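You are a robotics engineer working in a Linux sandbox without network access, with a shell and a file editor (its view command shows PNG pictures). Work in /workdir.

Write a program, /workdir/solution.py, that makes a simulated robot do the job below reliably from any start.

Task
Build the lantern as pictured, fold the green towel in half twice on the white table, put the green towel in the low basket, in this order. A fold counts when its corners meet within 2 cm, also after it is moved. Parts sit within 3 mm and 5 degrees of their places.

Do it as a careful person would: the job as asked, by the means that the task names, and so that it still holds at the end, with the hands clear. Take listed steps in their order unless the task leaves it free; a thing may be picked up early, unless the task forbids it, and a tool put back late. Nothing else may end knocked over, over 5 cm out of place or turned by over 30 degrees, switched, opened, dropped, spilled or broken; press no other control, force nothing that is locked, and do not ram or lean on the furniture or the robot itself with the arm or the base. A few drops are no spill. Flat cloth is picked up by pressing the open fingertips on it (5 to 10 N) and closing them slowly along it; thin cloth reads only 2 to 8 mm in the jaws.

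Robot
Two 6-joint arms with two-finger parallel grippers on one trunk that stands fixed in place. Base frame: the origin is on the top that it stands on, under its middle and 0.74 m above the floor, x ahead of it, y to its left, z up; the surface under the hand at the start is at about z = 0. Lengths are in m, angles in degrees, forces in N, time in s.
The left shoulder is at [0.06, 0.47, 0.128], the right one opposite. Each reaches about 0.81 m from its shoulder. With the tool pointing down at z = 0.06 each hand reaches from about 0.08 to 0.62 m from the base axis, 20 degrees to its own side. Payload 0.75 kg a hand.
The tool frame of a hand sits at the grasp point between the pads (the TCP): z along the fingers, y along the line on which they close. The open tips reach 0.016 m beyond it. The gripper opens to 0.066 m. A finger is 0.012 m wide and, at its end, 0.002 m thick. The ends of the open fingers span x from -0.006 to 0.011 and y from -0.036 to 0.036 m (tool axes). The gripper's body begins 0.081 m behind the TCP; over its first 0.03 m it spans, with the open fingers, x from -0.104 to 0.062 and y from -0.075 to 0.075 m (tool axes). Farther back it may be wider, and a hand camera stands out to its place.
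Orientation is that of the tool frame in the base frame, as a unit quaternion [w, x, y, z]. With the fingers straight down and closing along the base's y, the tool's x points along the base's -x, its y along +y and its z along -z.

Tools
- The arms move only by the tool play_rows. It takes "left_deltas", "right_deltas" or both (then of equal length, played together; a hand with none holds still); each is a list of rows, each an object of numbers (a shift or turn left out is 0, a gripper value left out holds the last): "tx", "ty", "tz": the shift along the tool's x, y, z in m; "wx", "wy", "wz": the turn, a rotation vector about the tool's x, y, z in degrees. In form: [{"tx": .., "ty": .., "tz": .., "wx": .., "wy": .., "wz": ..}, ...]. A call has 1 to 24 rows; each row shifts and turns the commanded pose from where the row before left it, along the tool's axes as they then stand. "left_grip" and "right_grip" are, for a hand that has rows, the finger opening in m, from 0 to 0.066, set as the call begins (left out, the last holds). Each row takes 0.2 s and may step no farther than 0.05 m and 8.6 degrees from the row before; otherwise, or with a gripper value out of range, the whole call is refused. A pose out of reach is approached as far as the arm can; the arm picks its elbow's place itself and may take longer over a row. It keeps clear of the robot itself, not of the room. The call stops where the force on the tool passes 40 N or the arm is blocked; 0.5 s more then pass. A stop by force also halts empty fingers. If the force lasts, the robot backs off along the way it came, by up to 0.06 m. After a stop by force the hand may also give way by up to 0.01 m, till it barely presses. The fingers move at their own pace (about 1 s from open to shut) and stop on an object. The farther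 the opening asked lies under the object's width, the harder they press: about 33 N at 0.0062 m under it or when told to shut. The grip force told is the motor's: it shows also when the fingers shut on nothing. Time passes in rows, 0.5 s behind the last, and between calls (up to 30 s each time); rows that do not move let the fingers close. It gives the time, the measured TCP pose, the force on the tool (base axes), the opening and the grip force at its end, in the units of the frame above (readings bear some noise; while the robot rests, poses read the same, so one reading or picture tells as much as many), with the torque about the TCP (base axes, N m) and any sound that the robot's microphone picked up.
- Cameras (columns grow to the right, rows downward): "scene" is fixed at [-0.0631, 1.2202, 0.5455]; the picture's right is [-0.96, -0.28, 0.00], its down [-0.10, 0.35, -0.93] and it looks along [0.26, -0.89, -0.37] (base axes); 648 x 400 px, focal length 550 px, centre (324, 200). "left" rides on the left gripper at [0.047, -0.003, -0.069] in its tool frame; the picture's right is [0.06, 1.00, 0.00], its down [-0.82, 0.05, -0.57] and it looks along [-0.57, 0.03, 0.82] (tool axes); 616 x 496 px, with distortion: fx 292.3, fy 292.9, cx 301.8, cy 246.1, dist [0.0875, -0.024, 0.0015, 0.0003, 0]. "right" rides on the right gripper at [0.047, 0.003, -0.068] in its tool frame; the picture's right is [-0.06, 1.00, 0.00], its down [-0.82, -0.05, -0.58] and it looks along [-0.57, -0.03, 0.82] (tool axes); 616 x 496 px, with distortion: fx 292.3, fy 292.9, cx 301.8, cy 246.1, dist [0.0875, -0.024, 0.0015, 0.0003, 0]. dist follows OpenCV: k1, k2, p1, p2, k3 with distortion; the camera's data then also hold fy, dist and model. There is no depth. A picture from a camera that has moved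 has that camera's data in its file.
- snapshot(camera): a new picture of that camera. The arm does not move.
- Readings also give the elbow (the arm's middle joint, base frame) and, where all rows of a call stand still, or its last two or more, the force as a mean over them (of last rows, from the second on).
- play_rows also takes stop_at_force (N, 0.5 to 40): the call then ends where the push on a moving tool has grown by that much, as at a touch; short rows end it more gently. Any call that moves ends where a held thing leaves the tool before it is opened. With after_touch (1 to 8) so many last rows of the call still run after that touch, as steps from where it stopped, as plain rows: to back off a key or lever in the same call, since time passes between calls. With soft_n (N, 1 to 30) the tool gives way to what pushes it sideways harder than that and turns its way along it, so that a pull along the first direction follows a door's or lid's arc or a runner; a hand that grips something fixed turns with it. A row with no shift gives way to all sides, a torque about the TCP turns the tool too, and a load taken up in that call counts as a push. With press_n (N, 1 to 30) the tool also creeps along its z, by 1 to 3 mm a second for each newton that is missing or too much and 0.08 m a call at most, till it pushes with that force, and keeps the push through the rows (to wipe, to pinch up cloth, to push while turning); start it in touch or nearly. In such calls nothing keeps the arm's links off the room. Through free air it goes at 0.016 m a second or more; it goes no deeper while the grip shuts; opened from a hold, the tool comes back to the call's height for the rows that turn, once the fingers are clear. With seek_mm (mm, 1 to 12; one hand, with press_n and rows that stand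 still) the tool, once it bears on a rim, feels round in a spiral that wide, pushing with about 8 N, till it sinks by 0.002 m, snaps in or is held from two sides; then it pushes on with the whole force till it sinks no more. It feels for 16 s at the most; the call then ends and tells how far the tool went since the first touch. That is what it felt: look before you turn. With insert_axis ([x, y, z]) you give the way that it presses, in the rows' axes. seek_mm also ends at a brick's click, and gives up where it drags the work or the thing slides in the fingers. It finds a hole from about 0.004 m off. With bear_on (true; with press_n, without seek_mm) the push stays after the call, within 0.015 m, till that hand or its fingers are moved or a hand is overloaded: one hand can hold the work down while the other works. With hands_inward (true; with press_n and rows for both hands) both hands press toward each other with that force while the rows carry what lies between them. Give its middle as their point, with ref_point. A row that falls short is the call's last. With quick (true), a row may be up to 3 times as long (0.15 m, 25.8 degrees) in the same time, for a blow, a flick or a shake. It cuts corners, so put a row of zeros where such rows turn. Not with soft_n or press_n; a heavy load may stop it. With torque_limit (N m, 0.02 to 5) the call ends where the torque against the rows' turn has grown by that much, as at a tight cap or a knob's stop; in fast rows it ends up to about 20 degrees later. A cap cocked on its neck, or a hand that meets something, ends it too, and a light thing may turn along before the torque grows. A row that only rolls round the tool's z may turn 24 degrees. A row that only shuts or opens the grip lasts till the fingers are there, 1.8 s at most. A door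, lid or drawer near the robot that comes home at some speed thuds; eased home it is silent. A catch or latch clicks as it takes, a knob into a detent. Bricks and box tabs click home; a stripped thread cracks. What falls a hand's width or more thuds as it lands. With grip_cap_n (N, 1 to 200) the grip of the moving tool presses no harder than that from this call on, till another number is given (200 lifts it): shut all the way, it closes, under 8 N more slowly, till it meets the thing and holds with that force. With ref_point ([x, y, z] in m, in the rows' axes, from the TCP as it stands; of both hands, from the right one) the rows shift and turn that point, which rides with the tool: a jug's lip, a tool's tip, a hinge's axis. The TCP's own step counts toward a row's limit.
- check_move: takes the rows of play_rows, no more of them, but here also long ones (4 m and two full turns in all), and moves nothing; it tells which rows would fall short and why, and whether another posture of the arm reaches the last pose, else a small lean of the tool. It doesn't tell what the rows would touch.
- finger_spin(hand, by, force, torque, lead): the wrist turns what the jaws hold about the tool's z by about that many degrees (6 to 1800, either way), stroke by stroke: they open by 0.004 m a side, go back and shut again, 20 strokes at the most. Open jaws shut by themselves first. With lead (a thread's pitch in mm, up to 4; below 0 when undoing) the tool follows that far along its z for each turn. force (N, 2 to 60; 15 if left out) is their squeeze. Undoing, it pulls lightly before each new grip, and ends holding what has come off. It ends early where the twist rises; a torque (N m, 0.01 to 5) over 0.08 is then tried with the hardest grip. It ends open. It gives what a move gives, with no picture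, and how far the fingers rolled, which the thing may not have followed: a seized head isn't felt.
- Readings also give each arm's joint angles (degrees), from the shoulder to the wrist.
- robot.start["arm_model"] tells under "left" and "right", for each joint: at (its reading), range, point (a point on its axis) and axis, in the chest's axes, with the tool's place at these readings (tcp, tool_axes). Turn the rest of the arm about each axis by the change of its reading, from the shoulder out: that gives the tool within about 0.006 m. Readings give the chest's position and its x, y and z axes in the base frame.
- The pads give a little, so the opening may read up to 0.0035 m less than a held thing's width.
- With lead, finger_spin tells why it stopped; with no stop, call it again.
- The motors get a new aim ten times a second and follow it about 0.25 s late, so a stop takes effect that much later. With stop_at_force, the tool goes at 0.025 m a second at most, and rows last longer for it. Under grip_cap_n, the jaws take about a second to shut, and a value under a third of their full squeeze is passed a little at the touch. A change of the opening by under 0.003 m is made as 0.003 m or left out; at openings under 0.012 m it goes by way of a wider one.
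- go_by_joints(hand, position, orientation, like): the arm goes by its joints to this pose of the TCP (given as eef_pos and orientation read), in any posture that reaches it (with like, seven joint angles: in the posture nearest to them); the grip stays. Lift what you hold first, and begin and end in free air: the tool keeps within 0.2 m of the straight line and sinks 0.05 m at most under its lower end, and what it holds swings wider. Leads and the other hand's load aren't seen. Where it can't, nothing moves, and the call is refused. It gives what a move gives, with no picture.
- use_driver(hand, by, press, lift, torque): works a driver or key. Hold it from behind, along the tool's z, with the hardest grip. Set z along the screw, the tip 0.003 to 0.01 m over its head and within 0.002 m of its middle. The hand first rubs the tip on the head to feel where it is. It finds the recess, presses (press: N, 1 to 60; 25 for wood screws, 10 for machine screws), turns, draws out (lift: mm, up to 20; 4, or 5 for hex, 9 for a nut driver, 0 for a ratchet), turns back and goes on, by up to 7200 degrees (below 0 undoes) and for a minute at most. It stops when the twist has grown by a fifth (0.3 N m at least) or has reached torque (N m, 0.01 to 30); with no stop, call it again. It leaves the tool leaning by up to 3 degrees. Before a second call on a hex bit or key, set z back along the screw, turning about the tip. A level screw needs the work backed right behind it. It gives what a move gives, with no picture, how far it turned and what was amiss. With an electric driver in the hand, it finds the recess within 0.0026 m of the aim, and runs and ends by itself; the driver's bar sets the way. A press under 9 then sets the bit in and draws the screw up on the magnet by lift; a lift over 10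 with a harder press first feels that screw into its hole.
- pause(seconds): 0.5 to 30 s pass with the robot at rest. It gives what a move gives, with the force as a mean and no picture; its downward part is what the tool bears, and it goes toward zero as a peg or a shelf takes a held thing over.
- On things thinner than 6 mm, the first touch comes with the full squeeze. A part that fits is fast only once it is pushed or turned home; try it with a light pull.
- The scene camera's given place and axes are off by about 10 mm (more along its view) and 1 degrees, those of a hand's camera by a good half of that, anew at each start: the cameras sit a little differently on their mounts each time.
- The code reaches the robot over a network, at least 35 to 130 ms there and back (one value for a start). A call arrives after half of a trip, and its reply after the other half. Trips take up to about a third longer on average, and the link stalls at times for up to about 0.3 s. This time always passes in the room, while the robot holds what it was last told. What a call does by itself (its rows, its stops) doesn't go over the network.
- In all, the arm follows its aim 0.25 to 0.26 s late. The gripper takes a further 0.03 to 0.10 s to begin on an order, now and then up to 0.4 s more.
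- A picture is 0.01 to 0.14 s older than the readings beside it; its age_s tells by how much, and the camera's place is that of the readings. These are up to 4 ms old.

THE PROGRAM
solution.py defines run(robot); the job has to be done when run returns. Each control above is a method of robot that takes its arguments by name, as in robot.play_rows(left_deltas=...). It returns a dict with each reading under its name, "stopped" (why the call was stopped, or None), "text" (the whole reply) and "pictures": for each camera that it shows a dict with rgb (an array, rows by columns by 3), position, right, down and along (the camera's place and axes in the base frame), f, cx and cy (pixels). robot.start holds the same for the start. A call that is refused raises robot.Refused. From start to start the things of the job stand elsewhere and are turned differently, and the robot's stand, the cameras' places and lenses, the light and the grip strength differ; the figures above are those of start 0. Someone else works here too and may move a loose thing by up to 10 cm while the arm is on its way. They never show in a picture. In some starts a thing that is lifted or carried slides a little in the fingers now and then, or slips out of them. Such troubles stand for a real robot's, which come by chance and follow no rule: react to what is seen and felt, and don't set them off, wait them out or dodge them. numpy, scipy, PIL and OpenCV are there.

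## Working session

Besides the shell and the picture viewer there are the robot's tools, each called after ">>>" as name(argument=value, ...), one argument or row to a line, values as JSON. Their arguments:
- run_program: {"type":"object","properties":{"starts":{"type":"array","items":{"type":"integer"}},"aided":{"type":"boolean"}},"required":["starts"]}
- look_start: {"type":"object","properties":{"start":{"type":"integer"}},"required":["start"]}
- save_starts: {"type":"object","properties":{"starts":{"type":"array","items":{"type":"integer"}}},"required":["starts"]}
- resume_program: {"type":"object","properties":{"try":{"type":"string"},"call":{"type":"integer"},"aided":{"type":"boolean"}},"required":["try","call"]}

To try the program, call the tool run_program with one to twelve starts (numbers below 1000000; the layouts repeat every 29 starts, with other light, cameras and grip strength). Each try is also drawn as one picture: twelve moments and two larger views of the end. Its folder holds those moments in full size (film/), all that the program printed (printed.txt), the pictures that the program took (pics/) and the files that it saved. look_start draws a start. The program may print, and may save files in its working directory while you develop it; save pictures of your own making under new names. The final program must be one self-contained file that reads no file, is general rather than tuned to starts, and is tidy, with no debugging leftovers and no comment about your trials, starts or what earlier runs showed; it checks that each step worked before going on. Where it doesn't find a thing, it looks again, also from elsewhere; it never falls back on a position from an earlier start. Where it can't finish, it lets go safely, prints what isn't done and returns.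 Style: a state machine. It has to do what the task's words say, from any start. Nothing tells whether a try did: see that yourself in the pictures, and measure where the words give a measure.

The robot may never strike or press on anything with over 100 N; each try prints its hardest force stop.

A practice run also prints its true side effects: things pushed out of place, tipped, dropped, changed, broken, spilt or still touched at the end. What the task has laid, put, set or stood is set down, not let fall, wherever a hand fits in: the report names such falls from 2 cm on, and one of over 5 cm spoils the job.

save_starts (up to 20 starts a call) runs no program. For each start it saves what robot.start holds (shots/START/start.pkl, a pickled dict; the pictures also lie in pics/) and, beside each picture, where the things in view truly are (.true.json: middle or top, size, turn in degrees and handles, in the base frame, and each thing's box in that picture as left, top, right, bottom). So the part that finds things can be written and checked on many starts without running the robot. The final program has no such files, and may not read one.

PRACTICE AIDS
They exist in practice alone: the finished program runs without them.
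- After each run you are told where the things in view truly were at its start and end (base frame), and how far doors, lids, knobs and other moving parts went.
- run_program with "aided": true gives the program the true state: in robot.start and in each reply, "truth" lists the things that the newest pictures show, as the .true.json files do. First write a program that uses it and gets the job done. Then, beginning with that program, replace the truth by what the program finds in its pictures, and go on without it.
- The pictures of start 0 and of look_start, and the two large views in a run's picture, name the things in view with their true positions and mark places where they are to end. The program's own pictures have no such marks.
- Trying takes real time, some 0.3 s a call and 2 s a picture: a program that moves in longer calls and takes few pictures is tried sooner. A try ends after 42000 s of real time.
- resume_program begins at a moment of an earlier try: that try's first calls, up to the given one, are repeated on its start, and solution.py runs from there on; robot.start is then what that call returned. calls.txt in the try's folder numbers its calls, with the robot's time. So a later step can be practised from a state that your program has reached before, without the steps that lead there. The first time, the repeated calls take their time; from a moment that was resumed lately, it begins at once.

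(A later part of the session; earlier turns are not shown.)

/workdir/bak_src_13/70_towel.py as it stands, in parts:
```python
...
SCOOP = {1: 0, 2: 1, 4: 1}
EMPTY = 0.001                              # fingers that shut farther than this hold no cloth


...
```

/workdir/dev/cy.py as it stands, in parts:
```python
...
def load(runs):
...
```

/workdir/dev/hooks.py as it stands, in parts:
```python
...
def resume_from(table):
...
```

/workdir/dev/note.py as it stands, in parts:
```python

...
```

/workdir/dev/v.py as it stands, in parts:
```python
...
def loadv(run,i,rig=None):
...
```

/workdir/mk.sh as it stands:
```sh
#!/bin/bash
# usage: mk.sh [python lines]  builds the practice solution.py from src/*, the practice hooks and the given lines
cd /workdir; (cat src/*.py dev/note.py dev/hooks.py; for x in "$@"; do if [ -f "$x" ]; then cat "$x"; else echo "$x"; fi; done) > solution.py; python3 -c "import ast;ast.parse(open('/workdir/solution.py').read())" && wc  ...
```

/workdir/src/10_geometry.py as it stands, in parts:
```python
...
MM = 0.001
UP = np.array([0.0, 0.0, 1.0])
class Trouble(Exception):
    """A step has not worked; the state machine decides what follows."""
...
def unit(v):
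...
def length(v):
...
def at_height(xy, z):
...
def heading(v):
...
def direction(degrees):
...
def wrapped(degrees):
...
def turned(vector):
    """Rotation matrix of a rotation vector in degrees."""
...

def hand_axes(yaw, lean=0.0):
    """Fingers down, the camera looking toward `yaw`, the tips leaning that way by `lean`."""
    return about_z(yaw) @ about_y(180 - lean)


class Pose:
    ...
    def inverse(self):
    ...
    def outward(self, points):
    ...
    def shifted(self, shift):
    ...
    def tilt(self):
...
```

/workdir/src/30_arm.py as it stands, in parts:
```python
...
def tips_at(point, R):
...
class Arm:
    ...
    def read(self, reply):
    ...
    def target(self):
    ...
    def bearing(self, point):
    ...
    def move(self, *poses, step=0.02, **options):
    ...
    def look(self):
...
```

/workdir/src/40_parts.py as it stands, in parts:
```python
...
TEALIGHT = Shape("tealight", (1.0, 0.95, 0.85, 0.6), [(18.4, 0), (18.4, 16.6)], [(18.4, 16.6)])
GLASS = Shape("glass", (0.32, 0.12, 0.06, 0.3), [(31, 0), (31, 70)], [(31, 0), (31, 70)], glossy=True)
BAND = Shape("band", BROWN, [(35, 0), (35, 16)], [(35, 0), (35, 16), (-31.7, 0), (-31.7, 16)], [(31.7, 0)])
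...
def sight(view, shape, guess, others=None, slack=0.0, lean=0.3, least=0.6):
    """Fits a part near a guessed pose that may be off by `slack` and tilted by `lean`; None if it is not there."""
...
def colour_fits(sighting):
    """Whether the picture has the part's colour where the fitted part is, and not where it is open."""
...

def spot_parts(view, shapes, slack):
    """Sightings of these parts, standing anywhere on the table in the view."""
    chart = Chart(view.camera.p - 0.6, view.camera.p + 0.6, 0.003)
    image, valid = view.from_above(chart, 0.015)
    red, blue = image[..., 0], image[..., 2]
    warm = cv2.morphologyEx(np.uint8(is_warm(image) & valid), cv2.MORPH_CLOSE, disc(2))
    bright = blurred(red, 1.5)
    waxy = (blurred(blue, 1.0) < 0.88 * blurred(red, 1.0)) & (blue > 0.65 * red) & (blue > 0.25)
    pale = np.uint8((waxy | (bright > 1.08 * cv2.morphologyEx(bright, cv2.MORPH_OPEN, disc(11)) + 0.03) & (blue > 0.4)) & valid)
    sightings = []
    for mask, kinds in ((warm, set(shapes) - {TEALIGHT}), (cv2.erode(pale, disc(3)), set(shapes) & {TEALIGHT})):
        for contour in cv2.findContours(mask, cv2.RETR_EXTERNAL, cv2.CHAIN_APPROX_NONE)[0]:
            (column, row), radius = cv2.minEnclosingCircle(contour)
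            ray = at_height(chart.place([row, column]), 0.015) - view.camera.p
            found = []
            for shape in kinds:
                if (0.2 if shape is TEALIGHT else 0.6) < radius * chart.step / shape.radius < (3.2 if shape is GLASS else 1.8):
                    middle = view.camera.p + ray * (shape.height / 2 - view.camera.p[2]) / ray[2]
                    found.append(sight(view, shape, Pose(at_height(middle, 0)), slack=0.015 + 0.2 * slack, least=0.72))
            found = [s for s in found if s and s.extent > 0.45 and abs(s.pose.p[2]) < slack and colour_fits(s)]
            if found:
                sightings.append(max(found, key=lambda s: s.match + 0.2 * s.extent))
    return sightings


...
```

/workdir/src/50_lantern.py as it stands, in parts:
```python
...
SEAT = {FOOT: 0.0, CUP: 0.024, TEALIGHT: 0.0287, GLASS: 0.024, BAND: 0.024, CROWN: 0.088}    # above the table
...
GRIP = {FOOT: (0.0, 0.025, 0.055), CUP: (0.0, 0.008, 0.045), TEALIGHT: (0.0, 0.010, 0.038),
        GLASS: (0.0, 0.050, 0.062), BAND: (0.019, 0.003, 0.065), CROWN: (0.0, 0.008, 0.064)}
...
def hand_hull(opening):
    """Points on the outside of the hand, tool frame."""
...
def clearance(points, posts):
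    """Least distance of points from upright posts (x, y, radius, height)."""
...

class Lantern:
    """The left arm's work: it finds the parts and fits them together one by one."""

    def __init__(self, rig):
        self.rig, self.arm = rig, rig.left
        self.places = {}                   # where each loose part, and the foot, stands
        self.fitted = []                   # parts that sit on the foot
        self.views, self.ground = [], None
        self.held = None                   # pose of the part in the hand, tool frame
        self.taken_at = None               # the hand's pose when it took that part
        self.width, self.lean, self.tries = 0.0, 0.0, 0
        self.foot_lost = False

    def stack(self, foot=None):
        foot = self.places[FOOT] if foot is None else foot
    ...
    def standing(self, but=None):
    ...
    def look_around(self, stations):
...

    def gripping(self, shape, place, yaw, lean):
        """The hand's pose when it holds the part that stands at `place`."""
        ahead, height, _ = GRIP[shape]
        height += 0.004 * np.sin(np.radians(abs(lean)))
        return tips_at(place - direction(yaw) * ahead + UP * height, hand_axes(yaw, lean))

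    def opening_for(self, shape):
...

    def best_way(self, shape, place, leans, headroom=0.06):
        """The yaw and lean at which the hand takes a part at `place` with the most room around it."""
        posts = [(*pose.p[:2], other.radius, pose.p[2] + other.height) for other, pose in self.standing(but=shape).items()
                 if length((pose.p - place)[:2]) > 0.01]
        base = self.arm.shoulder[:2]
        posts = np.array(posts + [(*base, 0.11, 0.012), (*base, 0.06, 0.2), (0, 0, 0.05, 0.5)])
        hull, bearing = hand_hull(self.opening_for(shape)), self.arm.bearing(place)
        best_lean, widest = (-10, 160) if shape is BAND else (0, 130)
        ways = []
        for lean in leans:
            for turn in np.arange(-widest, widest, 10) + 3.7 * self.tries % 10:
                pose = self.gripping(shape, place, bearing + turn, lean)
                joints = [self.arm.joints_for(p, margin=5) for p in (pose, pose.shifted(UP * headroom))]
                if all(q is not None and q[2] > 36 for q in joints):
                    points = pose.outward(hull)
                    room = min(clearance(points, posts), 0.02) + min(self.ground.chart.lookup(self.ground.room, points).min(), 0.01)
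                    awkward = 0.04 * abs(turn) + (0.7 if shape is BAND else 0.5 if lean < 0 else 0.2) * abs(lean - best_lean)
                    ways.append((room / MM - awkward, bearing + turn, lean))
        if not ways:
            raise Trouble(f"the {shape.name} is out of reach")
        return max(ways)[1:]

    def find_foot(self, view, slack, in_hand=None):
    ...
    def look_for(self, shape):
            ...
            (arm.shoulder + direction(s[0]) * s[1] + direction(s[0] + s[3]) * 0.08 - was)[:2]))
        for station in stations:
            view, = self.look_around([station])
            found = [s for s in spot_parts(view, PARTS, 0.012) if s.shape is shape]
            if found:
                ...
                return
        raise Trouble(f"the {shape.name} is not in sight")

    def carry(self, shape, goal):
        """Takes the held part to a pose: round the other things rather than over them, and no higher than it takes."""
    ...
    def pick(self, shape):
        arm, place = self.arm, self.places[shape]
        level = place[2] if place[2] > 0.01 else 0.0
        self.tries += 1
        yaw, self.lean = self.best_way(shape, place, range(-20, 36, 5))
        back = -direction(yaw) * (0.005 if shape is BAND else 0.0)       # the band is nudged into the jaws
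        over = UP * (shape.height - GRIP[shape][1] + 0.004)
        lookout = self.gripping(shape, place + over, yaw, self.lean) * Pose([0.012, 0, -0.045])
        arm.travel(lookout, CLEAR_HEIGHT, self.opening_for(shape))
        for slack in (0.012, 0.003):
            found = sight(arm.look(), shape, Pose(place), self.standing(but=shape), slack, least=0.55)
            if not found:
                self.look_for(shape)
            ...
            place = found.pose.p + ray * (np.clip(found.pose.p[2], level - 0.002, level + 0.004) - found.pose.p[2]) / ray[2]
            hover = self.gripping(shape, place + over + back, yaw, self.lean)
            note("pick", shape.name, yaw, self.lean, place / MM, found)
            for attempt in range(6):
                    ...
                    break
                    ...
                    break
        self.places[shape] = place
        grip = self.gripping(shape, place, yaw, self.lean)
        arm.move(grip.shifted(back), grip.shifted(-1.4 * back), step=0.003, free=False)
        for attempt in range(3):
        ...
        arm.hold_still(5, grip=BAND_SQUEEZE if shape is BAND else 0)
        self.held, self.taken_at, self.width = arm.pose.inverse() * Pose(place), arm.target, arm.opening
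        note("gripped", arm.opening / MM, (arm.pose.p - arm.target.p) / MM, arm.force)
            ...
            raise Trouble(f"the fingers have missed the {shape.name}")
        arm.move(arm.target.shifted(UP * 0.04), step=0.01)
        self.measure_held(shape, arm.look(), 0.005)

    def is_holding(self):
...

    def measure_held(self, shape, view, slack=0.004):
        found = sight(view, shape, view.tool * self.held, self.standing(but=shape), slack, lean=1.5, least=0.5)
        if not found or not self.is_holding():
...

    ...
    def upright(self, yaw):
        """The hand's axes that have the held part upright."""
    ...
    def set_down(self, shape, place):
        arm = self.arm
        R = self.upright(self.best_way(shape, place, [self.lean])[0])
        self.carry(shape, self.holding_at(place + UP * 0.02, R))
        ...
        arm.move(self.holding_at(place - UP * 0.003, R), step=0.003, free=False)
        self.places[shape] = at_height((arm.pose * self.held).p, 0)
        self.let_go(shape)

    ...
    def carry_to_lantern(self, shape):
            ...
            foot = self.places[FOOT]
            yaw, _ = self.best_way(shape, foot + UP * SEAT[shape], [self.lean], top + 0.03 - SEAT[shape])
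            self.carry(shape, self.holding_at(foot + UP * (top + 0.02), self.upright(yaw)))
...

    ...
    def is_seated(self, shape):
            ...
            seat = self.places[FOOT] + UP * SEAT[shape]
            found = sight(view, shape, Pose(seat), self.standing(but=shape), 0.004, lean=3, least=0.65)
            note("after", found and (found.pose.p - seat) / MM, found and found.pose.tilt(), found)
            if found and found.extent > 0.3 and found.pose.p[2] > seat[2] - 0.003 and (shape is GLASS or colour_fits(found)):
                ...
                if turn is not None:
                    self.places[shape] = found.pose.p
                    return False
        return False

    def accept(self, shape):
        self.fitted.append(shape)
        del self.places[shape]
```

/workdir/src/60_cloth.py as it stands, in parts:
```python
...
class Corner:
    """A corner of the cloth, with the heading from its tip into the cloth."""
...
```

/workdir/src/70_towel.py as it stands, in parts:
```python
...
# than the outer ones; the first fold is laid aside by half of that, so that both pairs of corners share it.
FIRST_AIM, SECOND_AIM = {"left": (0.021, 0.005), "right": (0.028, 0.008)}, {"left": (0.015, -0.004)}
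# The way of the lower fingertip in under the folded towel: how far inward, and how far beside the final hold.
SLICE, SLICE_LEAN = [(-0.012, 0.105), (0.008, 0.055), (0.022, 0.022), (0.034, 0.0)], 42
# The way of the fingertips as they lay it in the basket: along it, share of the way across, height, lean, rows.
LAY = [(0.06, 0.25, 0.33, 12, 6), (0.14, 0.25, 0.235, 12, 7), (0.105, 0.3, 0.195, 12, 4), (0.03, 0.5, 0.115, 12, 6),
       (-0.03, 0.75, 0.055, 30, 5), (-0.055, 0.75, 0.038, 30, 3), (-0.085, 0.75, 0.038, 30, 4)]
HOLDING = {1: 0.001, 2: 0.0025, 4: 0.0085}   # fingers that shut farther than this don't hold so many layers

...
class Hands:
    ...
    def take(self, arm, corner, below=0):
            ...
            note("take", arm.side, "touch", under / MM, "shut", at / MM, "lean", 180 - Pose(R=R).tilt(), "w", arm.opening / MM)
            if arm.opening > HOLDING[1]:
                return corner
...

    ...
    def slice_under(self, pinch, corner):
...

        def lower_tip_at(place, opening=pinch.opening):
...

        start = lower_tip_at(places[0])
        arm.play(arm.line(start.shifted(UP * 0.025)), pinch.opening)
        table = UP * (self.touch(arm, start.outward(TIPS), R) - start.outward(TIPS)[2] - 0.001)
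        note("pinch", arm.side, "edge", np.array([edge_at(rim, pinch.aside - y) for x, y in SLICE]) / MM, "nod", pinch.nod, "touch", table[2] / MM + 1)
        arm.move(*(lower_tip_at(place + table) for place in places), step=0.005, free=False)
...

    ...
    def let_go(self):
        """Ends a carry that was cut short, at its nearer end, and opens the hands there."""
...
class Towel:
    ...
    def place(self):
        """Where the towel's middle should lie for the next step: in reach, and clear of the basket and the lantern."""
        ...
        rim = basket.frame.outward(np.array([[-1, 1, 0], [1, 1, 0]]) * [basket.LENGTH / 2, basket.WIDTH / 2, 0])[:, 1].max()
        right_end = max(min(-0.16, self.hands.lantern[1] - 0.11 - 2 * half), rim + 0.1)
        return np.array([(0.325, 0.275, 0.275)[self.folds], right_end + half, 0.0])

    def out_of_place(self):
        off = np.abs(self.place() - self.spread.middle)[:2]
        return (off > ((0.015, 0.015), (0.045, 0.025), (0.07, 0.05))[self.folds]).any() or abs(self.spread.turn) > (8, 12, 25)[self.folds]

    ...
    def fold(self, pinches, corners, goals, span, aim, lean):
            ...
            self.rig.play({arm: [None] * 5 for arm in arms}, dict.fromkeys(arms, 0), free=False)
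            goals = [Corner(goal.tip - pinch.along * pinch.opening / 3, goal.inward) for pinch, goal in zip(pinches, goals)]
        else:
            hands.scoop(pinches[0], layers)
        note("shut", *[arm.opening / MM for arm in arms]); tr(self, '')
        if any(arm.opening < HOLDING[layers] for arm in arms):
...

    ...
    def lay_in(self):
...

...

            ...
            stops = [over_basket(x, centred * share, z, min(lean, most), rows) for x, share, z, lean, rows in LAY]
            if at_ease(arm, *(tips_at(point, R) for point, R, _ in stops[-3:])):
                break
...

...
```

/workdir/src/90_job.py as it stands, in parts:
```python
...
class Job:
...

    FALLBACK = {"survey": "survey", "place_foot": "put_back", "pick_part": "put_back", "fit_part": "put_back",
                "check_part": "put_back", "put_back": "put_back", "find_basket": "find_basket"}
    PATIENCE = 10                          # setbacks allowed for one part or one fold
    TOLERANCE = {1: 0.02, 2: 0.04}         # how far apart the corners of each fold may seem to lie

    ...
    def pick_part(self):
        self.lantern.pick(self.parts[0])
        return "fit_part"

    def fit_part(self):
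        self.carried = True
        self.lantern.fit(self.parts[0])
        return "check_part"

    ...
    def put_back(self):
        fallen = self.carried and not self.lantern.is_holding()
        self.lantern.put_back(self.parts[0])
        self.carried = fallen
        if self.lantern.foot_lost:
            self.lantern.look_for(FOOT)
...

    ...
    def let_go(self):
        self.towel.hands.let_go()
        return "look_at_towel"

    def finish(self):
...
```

View /workdir/out/m.png

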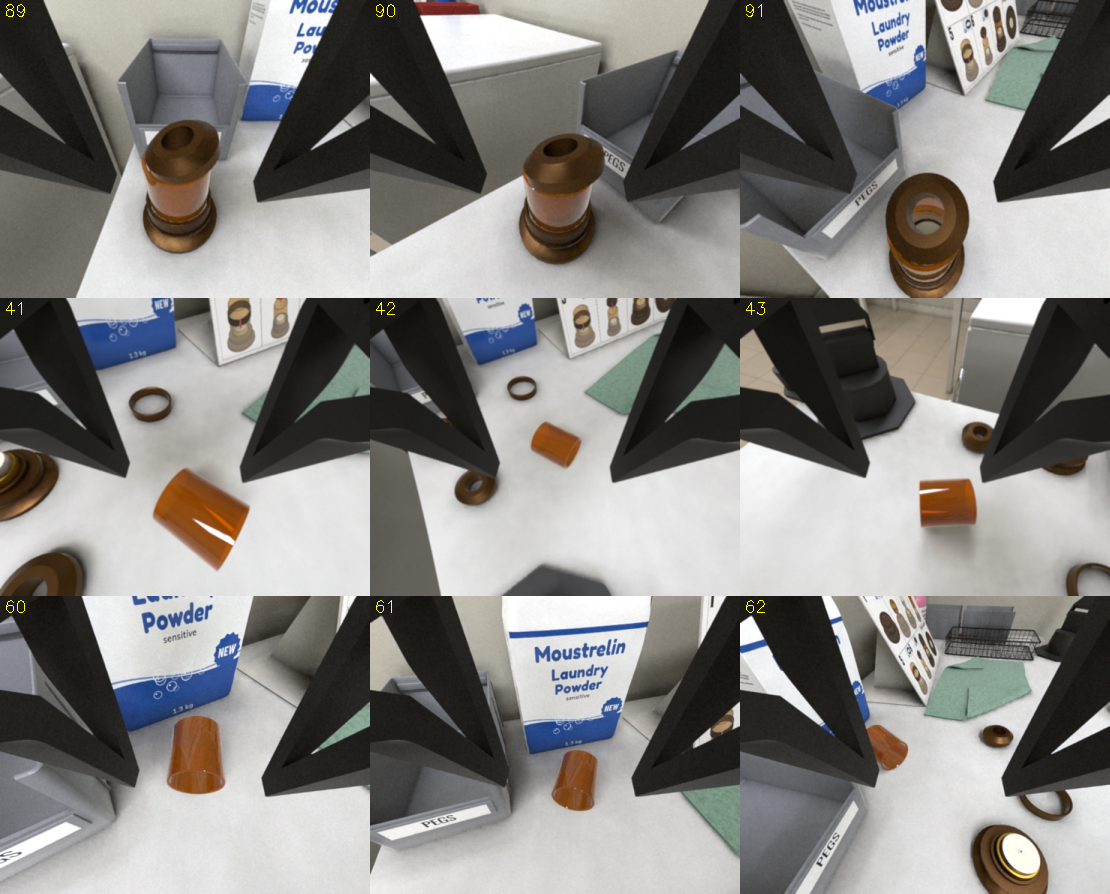

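```bash
cd /workdir; grep -A4 "^def unit" src/10_geometry.py; python3 - <<'E'
def sub(p,pairs):
    s=open(p).read()
    for a,b in pairs:
        assert s.count(a)==1,(p,a,s.count(a)); s=s.replace(a,b)
    open(p,'w').write(s)
sub('src/10_geometry.py',[('''def hand_axes(''','''def tipped(axis):
    """The least rotation that takes the upright to this axis."""
    return turned(direction(heading(axis) + 90) * np.degrees(np.arctan2(length(axis[:2]), axis[2])))


def hand_axes(''')])
sub('src/40_parts.py',[('''def spot_parts(view, shapes, slack):
    """Sightings of these parts, standing anywhere on the table in the view."""
''','''def patches(view, shapes):
    """For each patch in the view that has the colour and size of one of these parts: the part and where its middle would be."""
'''),('''    sightings = []
    for mask, kinds in''','''    for mask, kinds in'''),('''            found = []
            for shape in kinds:
                if (0.2 if shape is TEALIGHT else 0.6) < radius * chart.step / shape.radius < (3.2 if shape is GLASS else 1.8):
                    middle = view.camera.p + ray * (shape.height / 2 - view.camera.p[2]) / ray[2]
                    found.append(sight(view, shape, Pose(at_height(middle, 0)), slack=0.015 + 0.2 * slack, least=0.72))
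            found = [s for s in found if s and s.extent > 0.45 and abs(s.pose.p[2]) < slack and colour_fits(s)]
            if found:
                sightings.append(max(found, key=lambda s: s.match + 0.2 * s.extent))
    return sightings
''','''            yield {shape: view.camera.p + ray * (shape.height / 2 - view.camera.p[2]) / ray[2] for shape in kinds
                   if (0.2 if shape is TEALIGHT else 0.6) < radius * chart.step / shape.radius < (3.2 if shape is GLASS else 1.8)}


def clearest(sightings):
    return max(filter(None, sightings), key=lambda s: s.match + 0.2 * s.extent, default=None)


def spot_parts(view, shapes, slack):
    """Sightings of these parts, standing anywhere on the table in the view."""
    sightings = []
    for patch in patches(view, shapes):
        found = [sight(view, shape, Pose(at_height(middle, 0)), slack=0.015 + 0.2 * slack, least=0.72) for shape, middle in patch.items()]
        sightings.append(clearest(s for s in found if s and s.extent > 0.45 and abs(s.pose.p[2]) < slack and colour_fits(s)))
    return list(filter(None, sightings))


def spot_lying(view, shape):
    """The pose of a tall part that lies on its side in the view, or None."""
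    found = [sight(view, shape, Pose(at_height(patch[shape], shape.radius) - axis * shape.height / 2, tipped(axis)),
                   slack=0.012, lean=8, least=0.72)
             for patch in patches(view, [shape]) if patch for axis in map(direction, range(0, 180, 15))]
    best = clearest(s for s in found if s and s.extent > 0.6 and abs(s.pose.tilt() - 90) < 8
                    and abs(s.pose.outward(UP * shape.height / 2)[2] - shape.radius) < 0.012 and colour_fits(s))
    return best and Pose(at_height(best.pose.p, shape.radius), tipped(at_height(best.pose.R[:, 2], 0)))
''')])
sub('src/50_lantern.py',[
('''        self.foot_lost = False

    def stack''','''        self.tilt = np.eye(3)              # of the part in turn, if it lies askew or on its side
        self.stood_at = None               # where that part last stood upright on the table
        self.foot_lost = self.part_lost = False

    def stack'''),
('''    def gripping(self, shape, place, yaw, lean):
        """The hand's pose when it holds the part that stands at `place`."""
        ahead, height, _ = GRIP[shape]
        height += 0.004 * np.sin(np.radians(abs(lean)))
        return tips_at(place - direction(yaw) * ahead + UP * height, hand_axes(yaw, lean))
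''','''    def gripping(self, shape, part, yaw, lean):
        """The hand's pose when it holds a part that has this pose; yaw and lean count as if the part stood upright."""
        ahead, height, _ = GRIP[shape]
        height += 0.004 * np.sin(np.radians(abs(lean)))
        return part.shifted(-UP * 0.007 * is_lying(part)) * tips_at(UP * height - direction(yaw) * ahead, hand_axes(yaw, lean))
'''),
('''    def best_way(self, shape, place, leans, headroom=0.06):
        """The yaw and lean at which the hand takes a part at `place` with the most room around it."""
''','''    def rated_ways(self, shape, part, yaws, leans, headroom=0.06):
        """The yaws and leans at which the hand can take a part that has this pose, rated by their ease and the room round it."""
'''),
('''                 if length((pose.p - place)[:2]) > 0.01]''','''                 if length((pose.p - part.p)[:2]) > 0.015]'''),
('''self.arm.bearing(place)
        best_lean, widest = (-10, 160) if shape is BAND else (0, 130)
        ways = []
        for lean in leans:
            for turn in np.arange(-widest, widest, 10) + 3.7 * self.tries % 10:
                pose = self.gripping(shape, place, bearing + turn, lean)
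''','''self.arm.bearing(part.p)
        ways = []
        for lean in leans:
            for yaw in yaws:
                pose = self.gripping(shape, part, yaw, lean)
'''),
('''                    awkward = 0.04 * abs(turn) + (0.7 if shape is BAND else 0.5 if lean < 0 else 0.2) * abs(lean - best_lean)
                    ways.append((room / MM - awkward, bearing + turn, lean))
        if not ways:
            raise Trouble(f"the {shape.name} is out of reach")
        return max(ways)[1:]
''','''                    awkward = 0.7 * abs(lean + 10) if shape is BAND else (0.5 if lean < 0 else 0.2) * abs(lean)
                    ways.append((room / MM - awkward - 0.04 * abs(wrapped(yaw - bearing)), yaw, lean))
        return ways

    def best_way(self, shape, part, leans, headroom=0.06):
        widest = 160 if shape is BAND else 130
        yaws = self.arm.bearing(part.p) + np.arange(-widest, widest, 10) + 3.7 * self.tries % 10
        ways = self.rated_ways(shape, part, yaws, leans, headroom)
        if not ways:
            raise Trouble(f"the {shape.name} is out of reach")
        return max(ways)[1:]

    def way_to_lying(self, shape, part):
        """The end of a lying part that is to be its foot, and the yaw and lean that let the hand stand it up."""
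        ways = []
        for end in (part, Pose(part.outward(UP * shape.height), tipped(-part.R[:, 2]))):
            for side, lean in np.ndindex(2, 4):
                yaw, lean = heading(end.R[:, 2]) + 180 * side, (40 + 5 * lean) * (1 - 2 * side)
                if self.rated_ways(shape, Pose(self.stood_at), self.arm.bearing(self.stood_at) + np.arange(-120, 121, 20), [lean]):
                    ways += [(*way, end) for way in self.rated_ways(shape, end, [yaw], [lean])]
        if not ways:
            raise Trouble(f"the {shape.name} lies out of reach")
        return max(ways, key=lambda way: way[0])[1:]
'''),
('''        for station in stations:
            view, = self.look_around([station])
''','''        self.tilt, self.part_lost = np.eye(3), False
        for station in stations:
            view, = self.look_around([station])
'''),
('''                return
        raise Trouble(f"the {shape.name} is not in sight")
''','''                return
            lying = shape is GLASS and spot_lying(view, shape)
            if lying:
                self.places[shape], self.tilt = lying.p, lying.R
                note("lying", lying.p / MM, heading(lying.R[:, 2]))
                return
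        self.part_lost = True
        raise Trouble(f"the {shape.name} is not in sight")
'''),
('''        arm, place = self.arm, self.places[shape]
        level = place[2] if place[2] > 0.01 else 0.0
        self.tries += 1
        yaw, self.lean = self.best_way(shape, place, range(-20, 36, 5))
''','''        arm, part = self.arm, Pose(self.places[shape], self.tilt)
        level, askew = part.p[2] if part.p[2] > 0.01 else 0.0, part.tilt() > 1
        self.tries += 1
        if is_lying(part):
            yaw, self.lean, part = self.way_to_lying(shape, part)
            over = UP * (shape.radius + 0.015)
        else:
            yaw, self.lean = self.best_way(shape, part, range(-20, 36, 5))
            over = part.R[:, 2] * (shape.height - GRIP[shape][1] + 0.004)
'''),
('''        over = UP * (shape.height - GRIP[shape][1] + 0.004)
        lookout = self.gripping(shape, place + over, yaw, self.lean)''','''        lookout = self.gripping(shape, part.shifted(over), yaw, self.lean)'''),
('''            found = sight(arm.look(), shape, Pose(place), self.standing(but=shape), slack, least=0.55)
''','''            found = sight(arm.look(), shape, part, self.standing(but=shape), slack, lean=4 if askew else 0.3, least=0.55)
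'''),
('''            hover = self.gripping(shape, place + over + back, yaw, self.lean)
''','''            part = Pose(place, tipped(found.pose.R[:, 2] * [1, 1, not is_lying(part)]) if askew else part.R)
            hover = self.gripping(shape, part.shifted(over + back), yaw, self.lean)
'''),
('''        self.places[shape] = place
        grip = self.gripping(shape, place, yaw, self.lean)
''','''        self.places[shape], self.tilt = place, part.R
        self.stood_at = self.stood_at if level else place
        grip = self.gripping(shape, part, yaw, self.lean)
'''),
('''arm.pose.inverse() * Pose(place), arm.target''','''arm.pose.inverse() * Pose(place, part.R), arm.target'''),
('''        arm.move(arm.target.shifted(UP * 0.04), step=0.01)
        self.measure_held(shape, arm.look(), 0.005)''','''        arm.move(arm.target.shifted(unit(over) * 0.04), step=0.01)
        self.measure_held(shape, arm.look(), 0.005, 4 if askew else 1.5)'''),
('''    def measure_held(self, shape, view, slack=0.004):
        found = sight(view, shape, view.tool * self.held, self.standing(but=shape), slack, lean=1.5, least=0.5)''','''    def measure_held(self, shape, view, slack=0.004, lean=1.5):
        found = sight(view, shape, view.tool * self.held, self.standing(but=shape), slack, lean, least=0.5)'''),
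('''self.best_way(shape, place, [self.lean])[0])''','''self.best_way(shape, Pose(place), [self.lean])[0])'''),
('''        self.places[shape] = at_height((arm.pose * self.held).p, 0)
''','''        self.places[shape], self.tilt = at_height((arm.pose * self.held).p, 0), np.eye(3)
'''),
('''self.best_way(shape, foot + UP * SEAT[shape], [self.lean],''','''self.best_way(shape, Pose(foot + UP * SEAT[shape]), [self.lean],'''),
('''            found = sight(view, shape, Pose(seat), self.standing(but=shape), 0.004, lean=3, least=0.65)
''','''            askew = (Pose(seat + UP * 0.005 + direction(angle) * 0.003, tipped(UP - direction(angle) * 0.25)) for angle in range(0, 360, 45))
            found = (sight(view, shape, Pose(seat), self.standing(but=shape), 0.004, lean=3, least=0.65)
                     or clearest(sight(view, shape, guess, self.standing(but=shape), 0.004, lean=5, least=0.75) for guess in askew))
'''),
('''                    self.places[shape] = found.pose.p
                    return False''','''                    self.places[shape], self.tilt = found.pose.p, tipped(found.pose.R[:, 2])
                    return False'''),
('''        self.fitted.append(shape)
''','''        self.fitted.append(shape)
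        self.tilt = np.eye(3)
'''),
('''class Lantern:''','''def is_lying(part):
    return part.tilt() > 45


class Lantern:'''),
])
sub('src/90_job.py',[
('''        self.lantern.pick(self.parts[0])
        return "fit_part"
''','''        self.lantern.pick(self.parts[0])
        return "stand_part_up" if is_lying(Pose(R=self.lantern.tilt)) else "fit_part"

    def stand_part_up(self):
        self.lantern.set_down(self.parts[0], self.lantern.stood_at)
        return "pick_part"
'''),
('''"fit_part": "put_back",
''','''"stand_part_up": "put_back",
                "fit_part": "put_back", '''),
('''"put_back",                 "check_part"''','''"put_back", "check_part"'''),
('''        fallen = self.carried and not self.lantern.is_holding()
''','''        fallen = self.lantern.part_lost or self.carried and not self.lantern.is_holding()
'''),
('''        self.carried = fallen
''','''        self.carried, self.lantern.part_lost = fallen, False
'''),
('''        self.towel.hands.let_go()
        return "look_at_towel"
''','''        self.towel.hands.let_go()
        return "find_basket" if self.good_folds == 2 else "look_at_towel"
'''),
("{1: 0.02, 2: 0.04}","{1: 0.017, 2: 0.045}"),
])
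sub('src/70_towel.py',[
('(0.022, 0.022), (0.034, 0.0)], 42','(0.022, 0.022), (0.03, -0.008), (0.036, 0.006)], 42'),
('''(0.105, 0.3, 0.195, 12, 4), (0.03, 0.5, 0.115, 12, 6),
       (-0.03, 0.75, 0.055, 30, 5), (-0.055, 0.75, 0.038, 30, 3), (-0.085, 0.75, 0.038, 30, 4)]''','''(0.1, 0.3, 0.195, 12, 4), (0.02, 0.5, 0.115, 12, 6),
       (-0.05, 0.6, 0.055, 30, 5), (-0.085, 0.6, 0.038, 30, 4)]'''),
('stops[-3:]','stops[-2:]'),
('''{"left": (0.021, 0.005), "right": (0.028, 0.008)}, {"left": (0.015, -0.004)}''','''{"left": (0.021, 0.005), "right": (0.0305, 0.010)}, {"left": (0.021, -0.004)}'''),
('rim + 0.1)','rim + 0.155)'),
('''        off = np.abs(self.place() - self.spread.middle)[:2]
        return (off > ((0.015, 0.015), (0.045, 0.025), (0.07, 0.05))[self.folds]).any() or''','''        off = (self.place() - self.spread.middle)[:2]
        return off[1] > 0.015 + 0.003 * self.folds or (np.abs(off) > ((0.015, 0.015), (0.045, 0.025), (0.07, 0.05))[self.folds]).any() or'''),
('''        start = lower_tip_at(places[0])
''','''        start = lower_tip_at(places[0])
        if self.basket.clearance(start.outward(hand_hull(pinch.opening))) < 0.005:
            raise Trouble("the basket is in the hand's way")
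'''),
('''            goals = [Corner(goal.tip - pinch.along * pinch.opening / 3, goal.inward) for pinch, goal in zip(pinches, goals)]
''','''            goals = [Corner(goal.tip - pinch.along * pinch.opening / 3, goal.inward) for pinch, goal in zip(pinches, goals)]
            for pinch in pinches:          # a thicker bunch in the jaws leaves less of the edge beyond them
                pinch.depth -= np.clip(pinch.arm.opening - 0.004, 0, 0.004)
'''),
("HOLDING = {1: 0.001, 2: 0.0025, 4: 0.0085}   # fingers that shut farther than this don't hold so many layers",
 "EMPTY = 0.001                              # fingers that shut farther than this hold no cloth\nHOLDING = {1: 0.003, 2: 0.004, 4: 0.0085}  # and farther than this, not all of so many layers"),
])
s=open('src/70_towel.py').read().replace('HOLDING[1]','EMPTY'); open('src/70_towel.py','w').write(s)
s=open('dev/hooks.py').read()
if 'Lantern.tilt' not in s: open('dev/hooks.py','a').write("Lantern.tilt=np.eye(3); Lantern.part_lost=False; Lantern.stood_at=None\n")
E
grep -n -A2 "FALLBACK =" src/90_job.py; cat > dev/t_ly.py <<'E'
import sys; sys.path.insert(0,'/workdir/dev')
from v import *
import time
def note(*a): pass
import lib; lib.note=note
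for run,idx in (('102_start205',range(41,53)),('093_start191',range(60,70)),('086_start144',range(44,52)),('102_start204',range(0,8))):
    out=[]
    for i in idx:
        v=loadv(run,i); t=time.time(); p=spot_lying(v,GLASS)
        out.append('-' if p is None else '%d,%d/%d'%(*(p.outward(UP*0.035)[:2]/MM),heading(p.R[:,2])%180))
    print(run,*out,'%.1fs'%(time.time()-t),[x for x in (v.truth or []) if 'glass' in x['name']])
E
python3 dev/t_ly.py
```

```text
def unit(v):
    return v / np.maximum(np.linalg.norm(v, axis=-1, keepdims=True), 1e-12)


def length(v):
8:    FALLBACK = {"survey": "survey", "place_foot": "put_back", "pick_part": "put_back", "stand_part_up": "put_back",
9-                "fit_part": "put_back", "check_part": "put_back", "put_back": "put_back", "find_basket": "find_basket"}
10-    PATIENCE = 10                          # setbacks allowed for one part or one fold
102_start205 300,314/25 303,312/24 299,317/27 - - 300,313/25 - - 302,322/24 301,314/25 302,311/24 - 0.6s [{'name': 'lantern glass', 'centre': [0.302, 0.313, 0.031], 'size': [0.062, 0.062, 0.07], 'yaw': 115.0, 'tilt': 90, 'foot_top_z': [-0.007, 0.069]}]
093_start191 - - 551,275/150 - - - - - 555,276/152 - 0.2s [{'name': 'lantern glass', 'centre': [0.553, 0.282, 0.031], 'size': [0.062, 0.062, 0.07], 'yaw': -120.0, 'tilt': 90, 'foot_top_z': [-0.007, 0.069]}]
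086_start144 - - - - - - - - 0.0s [{'name': 'lantern glass', 'centre': [0.469, 0.384, 0.035], 'size': [0.062, 0.062, 0.07], 'yaw': -10.0, 'tilt': 0, 'foot_top_z': [0.0, 0.07]}]
102_start204 - - - - - - - - 0.7s [{'name': 'lantern glass', 'centre': [0.491, 0.194, 0.035], 'size': [0.062, 0.062, 0.07], 'yaw': 159.0, 'tilt': 0, 'foot_top_z': [0.0, 0.07]}]
```

```bash
cd /workdir; sed -i 's/{"left": (0.021, 0.005), "right": (0.0305, 0.010)}/{"left": (0.02, 0.0065), "right": (0.029, 0.01)}/' src/70_towel.py; grep -h "^==" runs/102_start205/notes.txt | tail -12 | head -4;  grep -h "^==" runs/102_start203/notes.txt | tail -9 | head -4; cat > dev/p_ly.py <<'E'
resume_from({205:('102_start205',115),191:('093_start191',173),203:('102_start203',294)})
def PATCH(job): job.lantern.stood_at=job.lantern.places[job.parts[0]]; job.setbacks=0
UNTIL='find_basket'
E
./mk.sh dev/p_ly.py
```

```text
== check_part call 105 real 197
== put_back call 112 real 206
== pick_part call 115 real 209
== put_back call 159 real 274
== put_back call 291 real 463
== check_part call 294 real 468
== put_back call 299 real 474
== pick_part call 302 real 477
2243 solution.py
```

>>> resume_program(
  try="102_start205",
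  call=115,
  aided=true,
)

```text
start 205: the program ran to its end; ended at 382 s after 112 calls; force stops 0; side effects: none; picture: runs/103_start205/film.png
truly, at the start (base frame, m): lantern foot middle [0.176, 0.269, 0.015], turned -8.0 degrees; lantern cup middle [0.418, 0.377, 0.007], turned -84.0 degrees; lantern tealight middle [0.264, 0.118, 0.009], turned -103.0 degrees; lantern glass middle [0.32, 0.317, 0.035], turned 168.0 degrees; lantern band middle [0.5, 0.286, 0.008], turned 100.0 degrees; lantern crown middle [0.318, 0.463, 0.013], turned -140.0 degrees; green towel middle [0.327, -0.092, 0.004], its own corners [[0.229, -0.343, 0.003], [0.35, -0.199, 0.008], [0.408, 0.164, 0.003], [0.349, -0.029, 0.008]], 81% lying open; white table top [0.35, -0.1, 0.0], turned -90.0 degrees; low basket top [0.388, -0.462, 0.004], turned -91.0 degrees; leaflet middle [0.626, -0.094, 0.133], turned -92.0 degrees; low basket middle [0.388, -0.462, 0.034], turned -91.0 degrees; laundry powder box middle [0.7, 0.25, 0.118], turned -90.0 degrees
truly, at the end (base frame, m): lantern foot middle [0.454, 0.482, 0.015], turned -35.0 degrees; lantern glass middle [0.454, 0.483, 0.059], turned -19.0 degrees; lantern band middle [0.454, 0.483, 0.032], turned 32.0 degrees; lantern crown middle [0.453, 0.484, 0.1], turned 159.0 degrees; green towel middle [0.327, -0.092, 0.004], its own corners [[0.229, -0.343, 0.003], [0.35, -0.199, 0.008], [0.408, 0.164, 0.003], [0.349, -0.029, 0.008]], 81% lying open; white table top [0.35, -0.1, 0.0], turned -90.0 degrees; low basket top [0.388, -0.462, 0.004], turned -91.0 degrees; parts bin middle [0.65, 0.46, 0.063], turned -90.0 degrees; low basket middle [0.388, -0.462, 0.034], turned -91.0 degrees; laundry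 powder box middle [0.7, 0.25, 0.118], turned -90.0 degrees; parts bin middle [0.395, -0.66, 0.063], turned -90.0 degrees
pick_part: the glass has been moved
pick_part: the fingers have missed the band
```

>>> resume_program(
  try="093_start191",
  call=173,
  aided=true,
)

```text
start 191: the program ran to its end; ended at 442 s after 89 calls; force stops 0; side effects: none; picture: runs/104_start191/film.png
truly, at the start (base frame, m): lantern foot middle [0.127, 0.131, 0.015], turned -65.0 degrees; lantern cup middle [0.387, 0.302, 0.007], turned -59.0 degrees; lantern tealight middle [0.173, 0.39, 0.009], turned 112.0 degrees; lantern glass middle [0.5, 0.312, 0.035], turned -112.0 degrees; lantern band middle [0.266, 0.301, 0.008], turned 157.0 degrees; lantern crown middle [0.335, 0.166, 0.013], turned 155.0 degrees; green towel middle [0.381, -0.114, 0.004], its own corners [[0.229, -0.336, 0.003], [0.38, -0.224, 0.008], [0.519, 0.117, 0.003], [0.418, -0.058, 0.008]], 81% lying open; white table top [0.35, -0.1, 0.0], turned -90.0 degrees; leaflet middle [0.643, -0.122, 0.133], turned -83.0 degrees; laundry powder box middle [0.7, 0.25, 0.118], turned -90.0 degrees; low basket middle [0.369, -0.461, 0.034], turned -90.0 degrees
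truly, at the end (base frame, m): lantern foot middle [0.326, 0.407, 0.015], turned 2.0 degrees; lantern cup middle [0.325, 0.407, 0.031], turned -44.0 degrees; lantern tealight middle [0.324, 0.408, 0.037], turned 134.0 degrees; lantern glass middle [0.326, 0.408, 0.059], turned 174.0 degrees; lantern band middle [0.326, 0.408, 0.032], turned -148.0 degrees; lantern crown middle [0.327, 0.408, 0.1], turned -173.0 degrees; green towel middle [0.381, -0.114, 0.004], its own corners [[0.229, -0.336, 0.003], [0.38, -0.224, 0.008], [0.519, 0.117, 0.003], [0.418, -0.058, 0.008]], 81% lying open; white table top [0.35, -0.1, 0.0], turned -90.0 degrees; low basket top [0.369, -0.461, 0.004], turned -90.0 degrees; low basket middle [0.369, -0.461, 0.034], turned -90.0 degrees; parts bin middle [0.65, 0.46, 0.063], turned -90.0 degrees; laundry powder box middle [0.7, 0.25, 0.118], turned -90.0 degrees; parts bin middle [0.395, -0.66, 0.063], turned -90.0 degrees
pick_part: the glass has been moved
```

>>> resume_program(
  try="102_start203",
  call=294,
  aided=true,
)

```text
start 203: the program ran to its end; ended at 561 s after 27 calls; force stops 0; side effects: none; picture: runs/105_start203/film.png
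truly, at the start (base frame, m): lantern foot middle [0.202, 0.163, 0.015], turned 112.0 degrees; lantern tealight middle [0.357, 0.383, 0.009], turned 27.0 degrees; lantern glass middle [0.532, 0.204, 0.035], turned 68.0 degrees; lantern band middle [0.513, 0.323, 0.008], turned -103.0 degrees; lantern crown middle [0.386, 0.216, 0.013], turned -1.0 degrees; green towel middle [0.397, -0.118, 0.004], its own corners [[0.275, -0.356, 0.003], [0.409, -0.228, 0.008], [0.504, 0.129, 0.003], [0.426, -0.058, 0.008]], 81% lying open; white table top [0.35, -0.1, 0.0], turned -90.0 degrees; low basket top [0.383, -0.454, 0.004], turned -89.0 degrees; leaflet middle [0.645, -0.074, 0.133], turned -91.0 degrees; laundry powder box middle [0.7, 0.25, 0.118], turned -90.0 degrees; low basket middle [0.383, -0.454, 0.034], turned -89.0 degrees; parts bin middle [0.65, 0.46, 0.063], turned -90.0 degrees
truly, at the end (base frame, m): lantern foot middle [0.446, 0.462, 0.015], turned 127.0 degrees; lantern glass middle [0.446, 0.463, 0.059], turned -7.0 degrees; lantern band middle [0.446, 0.463, 0.032], turned -132.0 degrees; lantern crown middle [0.445, 0.463, 0.1], turned 11.0 degrees; green towel middle [0.397, -0.118, 0.004], its own corners [[0.275, -0.356, 0.003], [0.409, -0.228, 0.008], [0.504, 0.129, 0.003], [0.426, -0.058, 0.008]], 81% lying open; white table top [0.35, -0.1, 0.0], turned -90.0 degrees; low basket top [0.383, -0.454, 0.004], turned -89.0 degrees; parts bin middle [0.65, 0.46, 0.063], turned -90.0 degrees; low basket middle [0.383, -0.454, 0.034], turned -89.0 degrees; laundry powder box middle [0.701, 0.25, 0.118], turned -90.0 degrees; parts bin middle [0.395, -0.66, 0.063], turned -90.0 degrees
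check_part: the crown does not sit in its place
```

```bash
cd /workdir; for r in 103 104; do awk '/== pick_part/{n++} n<=2' runs/${r}_*/notes.txt | grep -v "^#" | sed 's/  */ /g' | cut -c1-110; done; grep -v "^#" runs/105*/notes.txt | sed 's/  */ /g' | cut -c1-110 | head -14; python3 - <<'E'
import glob,pickle
for r in ('103','104'):
    f=sorted(glob.glob(f'/workdir/runs/{r}_*/v*.pkl'))[-1]; print([(x['name'][8:],x.get('tilt')) for x in pickle.load(open(f,'rb'))['truth'] if 'lantern' in x['name']])
E
./mk.sh "BAIL=8" "MEND=True"
```

```text
== pick_part call 115 real 0
lying [271.6 297.4 31. ] 24.8
TROUBLE the glass has been moved
== put_back call 119 real 5
== pick_part call 122 real 8
pick glass 24.8 40 [268.5 298.3 29.1] [0.88 0.88]
pick glass 24.8 40 [268.7 298.5 29.5] [0.84 0.84]
gripped 60.2 [-0.4 -0.7 0.3] [ 0.2 -0.4 6.3]
held [39.2 0.4 54. ] [51.9 24.3] [0.91 0.60] 60.2
== stand_part_up call 130 real 22
held [40.2 -0.5 52.7] [0.2 0.4] [0.95 0.61] 60.2
== pick_part call 173 real 0
lying [582.3 257.6 31. ] 150.6
TROUBLE the glass has been moved
== put_back call 179 real 8
== pick_part call 182 real 11
pick glass 330.6 -55 [582.5 257.8 29. ] [0.65 0.65]
pick glass 330.6 -55 [582.6 258.2 29. ] [0.65 0.50]
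gripped 61.0 [ 0.9 -0.1 0.3] [ 1.2 -1.1 4.2]
held [-44.1 -1.3 39.3] [-49.6 28.7] [0.87 0.75] 61.0
== stand_part_up call 191 real 25
held [-44.1 -1.1 39.3] [-0.6 0.1] [0.85 0.74] 60.7
== check_part call 294 real 0
foot [440.7 461.8 0.9] [0.83 0.38]
after [10. -7. -1.9] 13.4 [0.84 0.63]
TROUBLE the crown does not sit in its place
== put_back call 297 real 3
== pick_part call 300 real 6
pick crown -70.5 0 [443.6 454.7 91. ] [0.93 0.82]
pick crown -70.5 0 [443.6 454.4 91. ] [0.97 0.90]
gripped 62.1 [ 0.3 -0.8 -0.1] [-0.1 0.3 5.7]
held [ 3.2 0.3 23.7] [-4.4 17.8] [0.93 0.78] 62.1
== fit_part call 309 real 20
held [ 3.2 0.2 23.8] [-0.4 0.3] [0.98 0.63] 62.1
foot [441.1 461.9 -2.4] [0.96 0.24]
held [ 3.2 0.3 23.7] [ 0. -0.3] [0.98 0.62] 62.1
[('foot', 0), ('cup', 0), ('tealight', 0), ('glass', 180), ('band', 0), ('crown', 0)]
[('foot', 0), ('cup', 0), ('tealight', 0), ('glass', 180), ('band', 0), ('crown', 0)]
2242 solution.py
```

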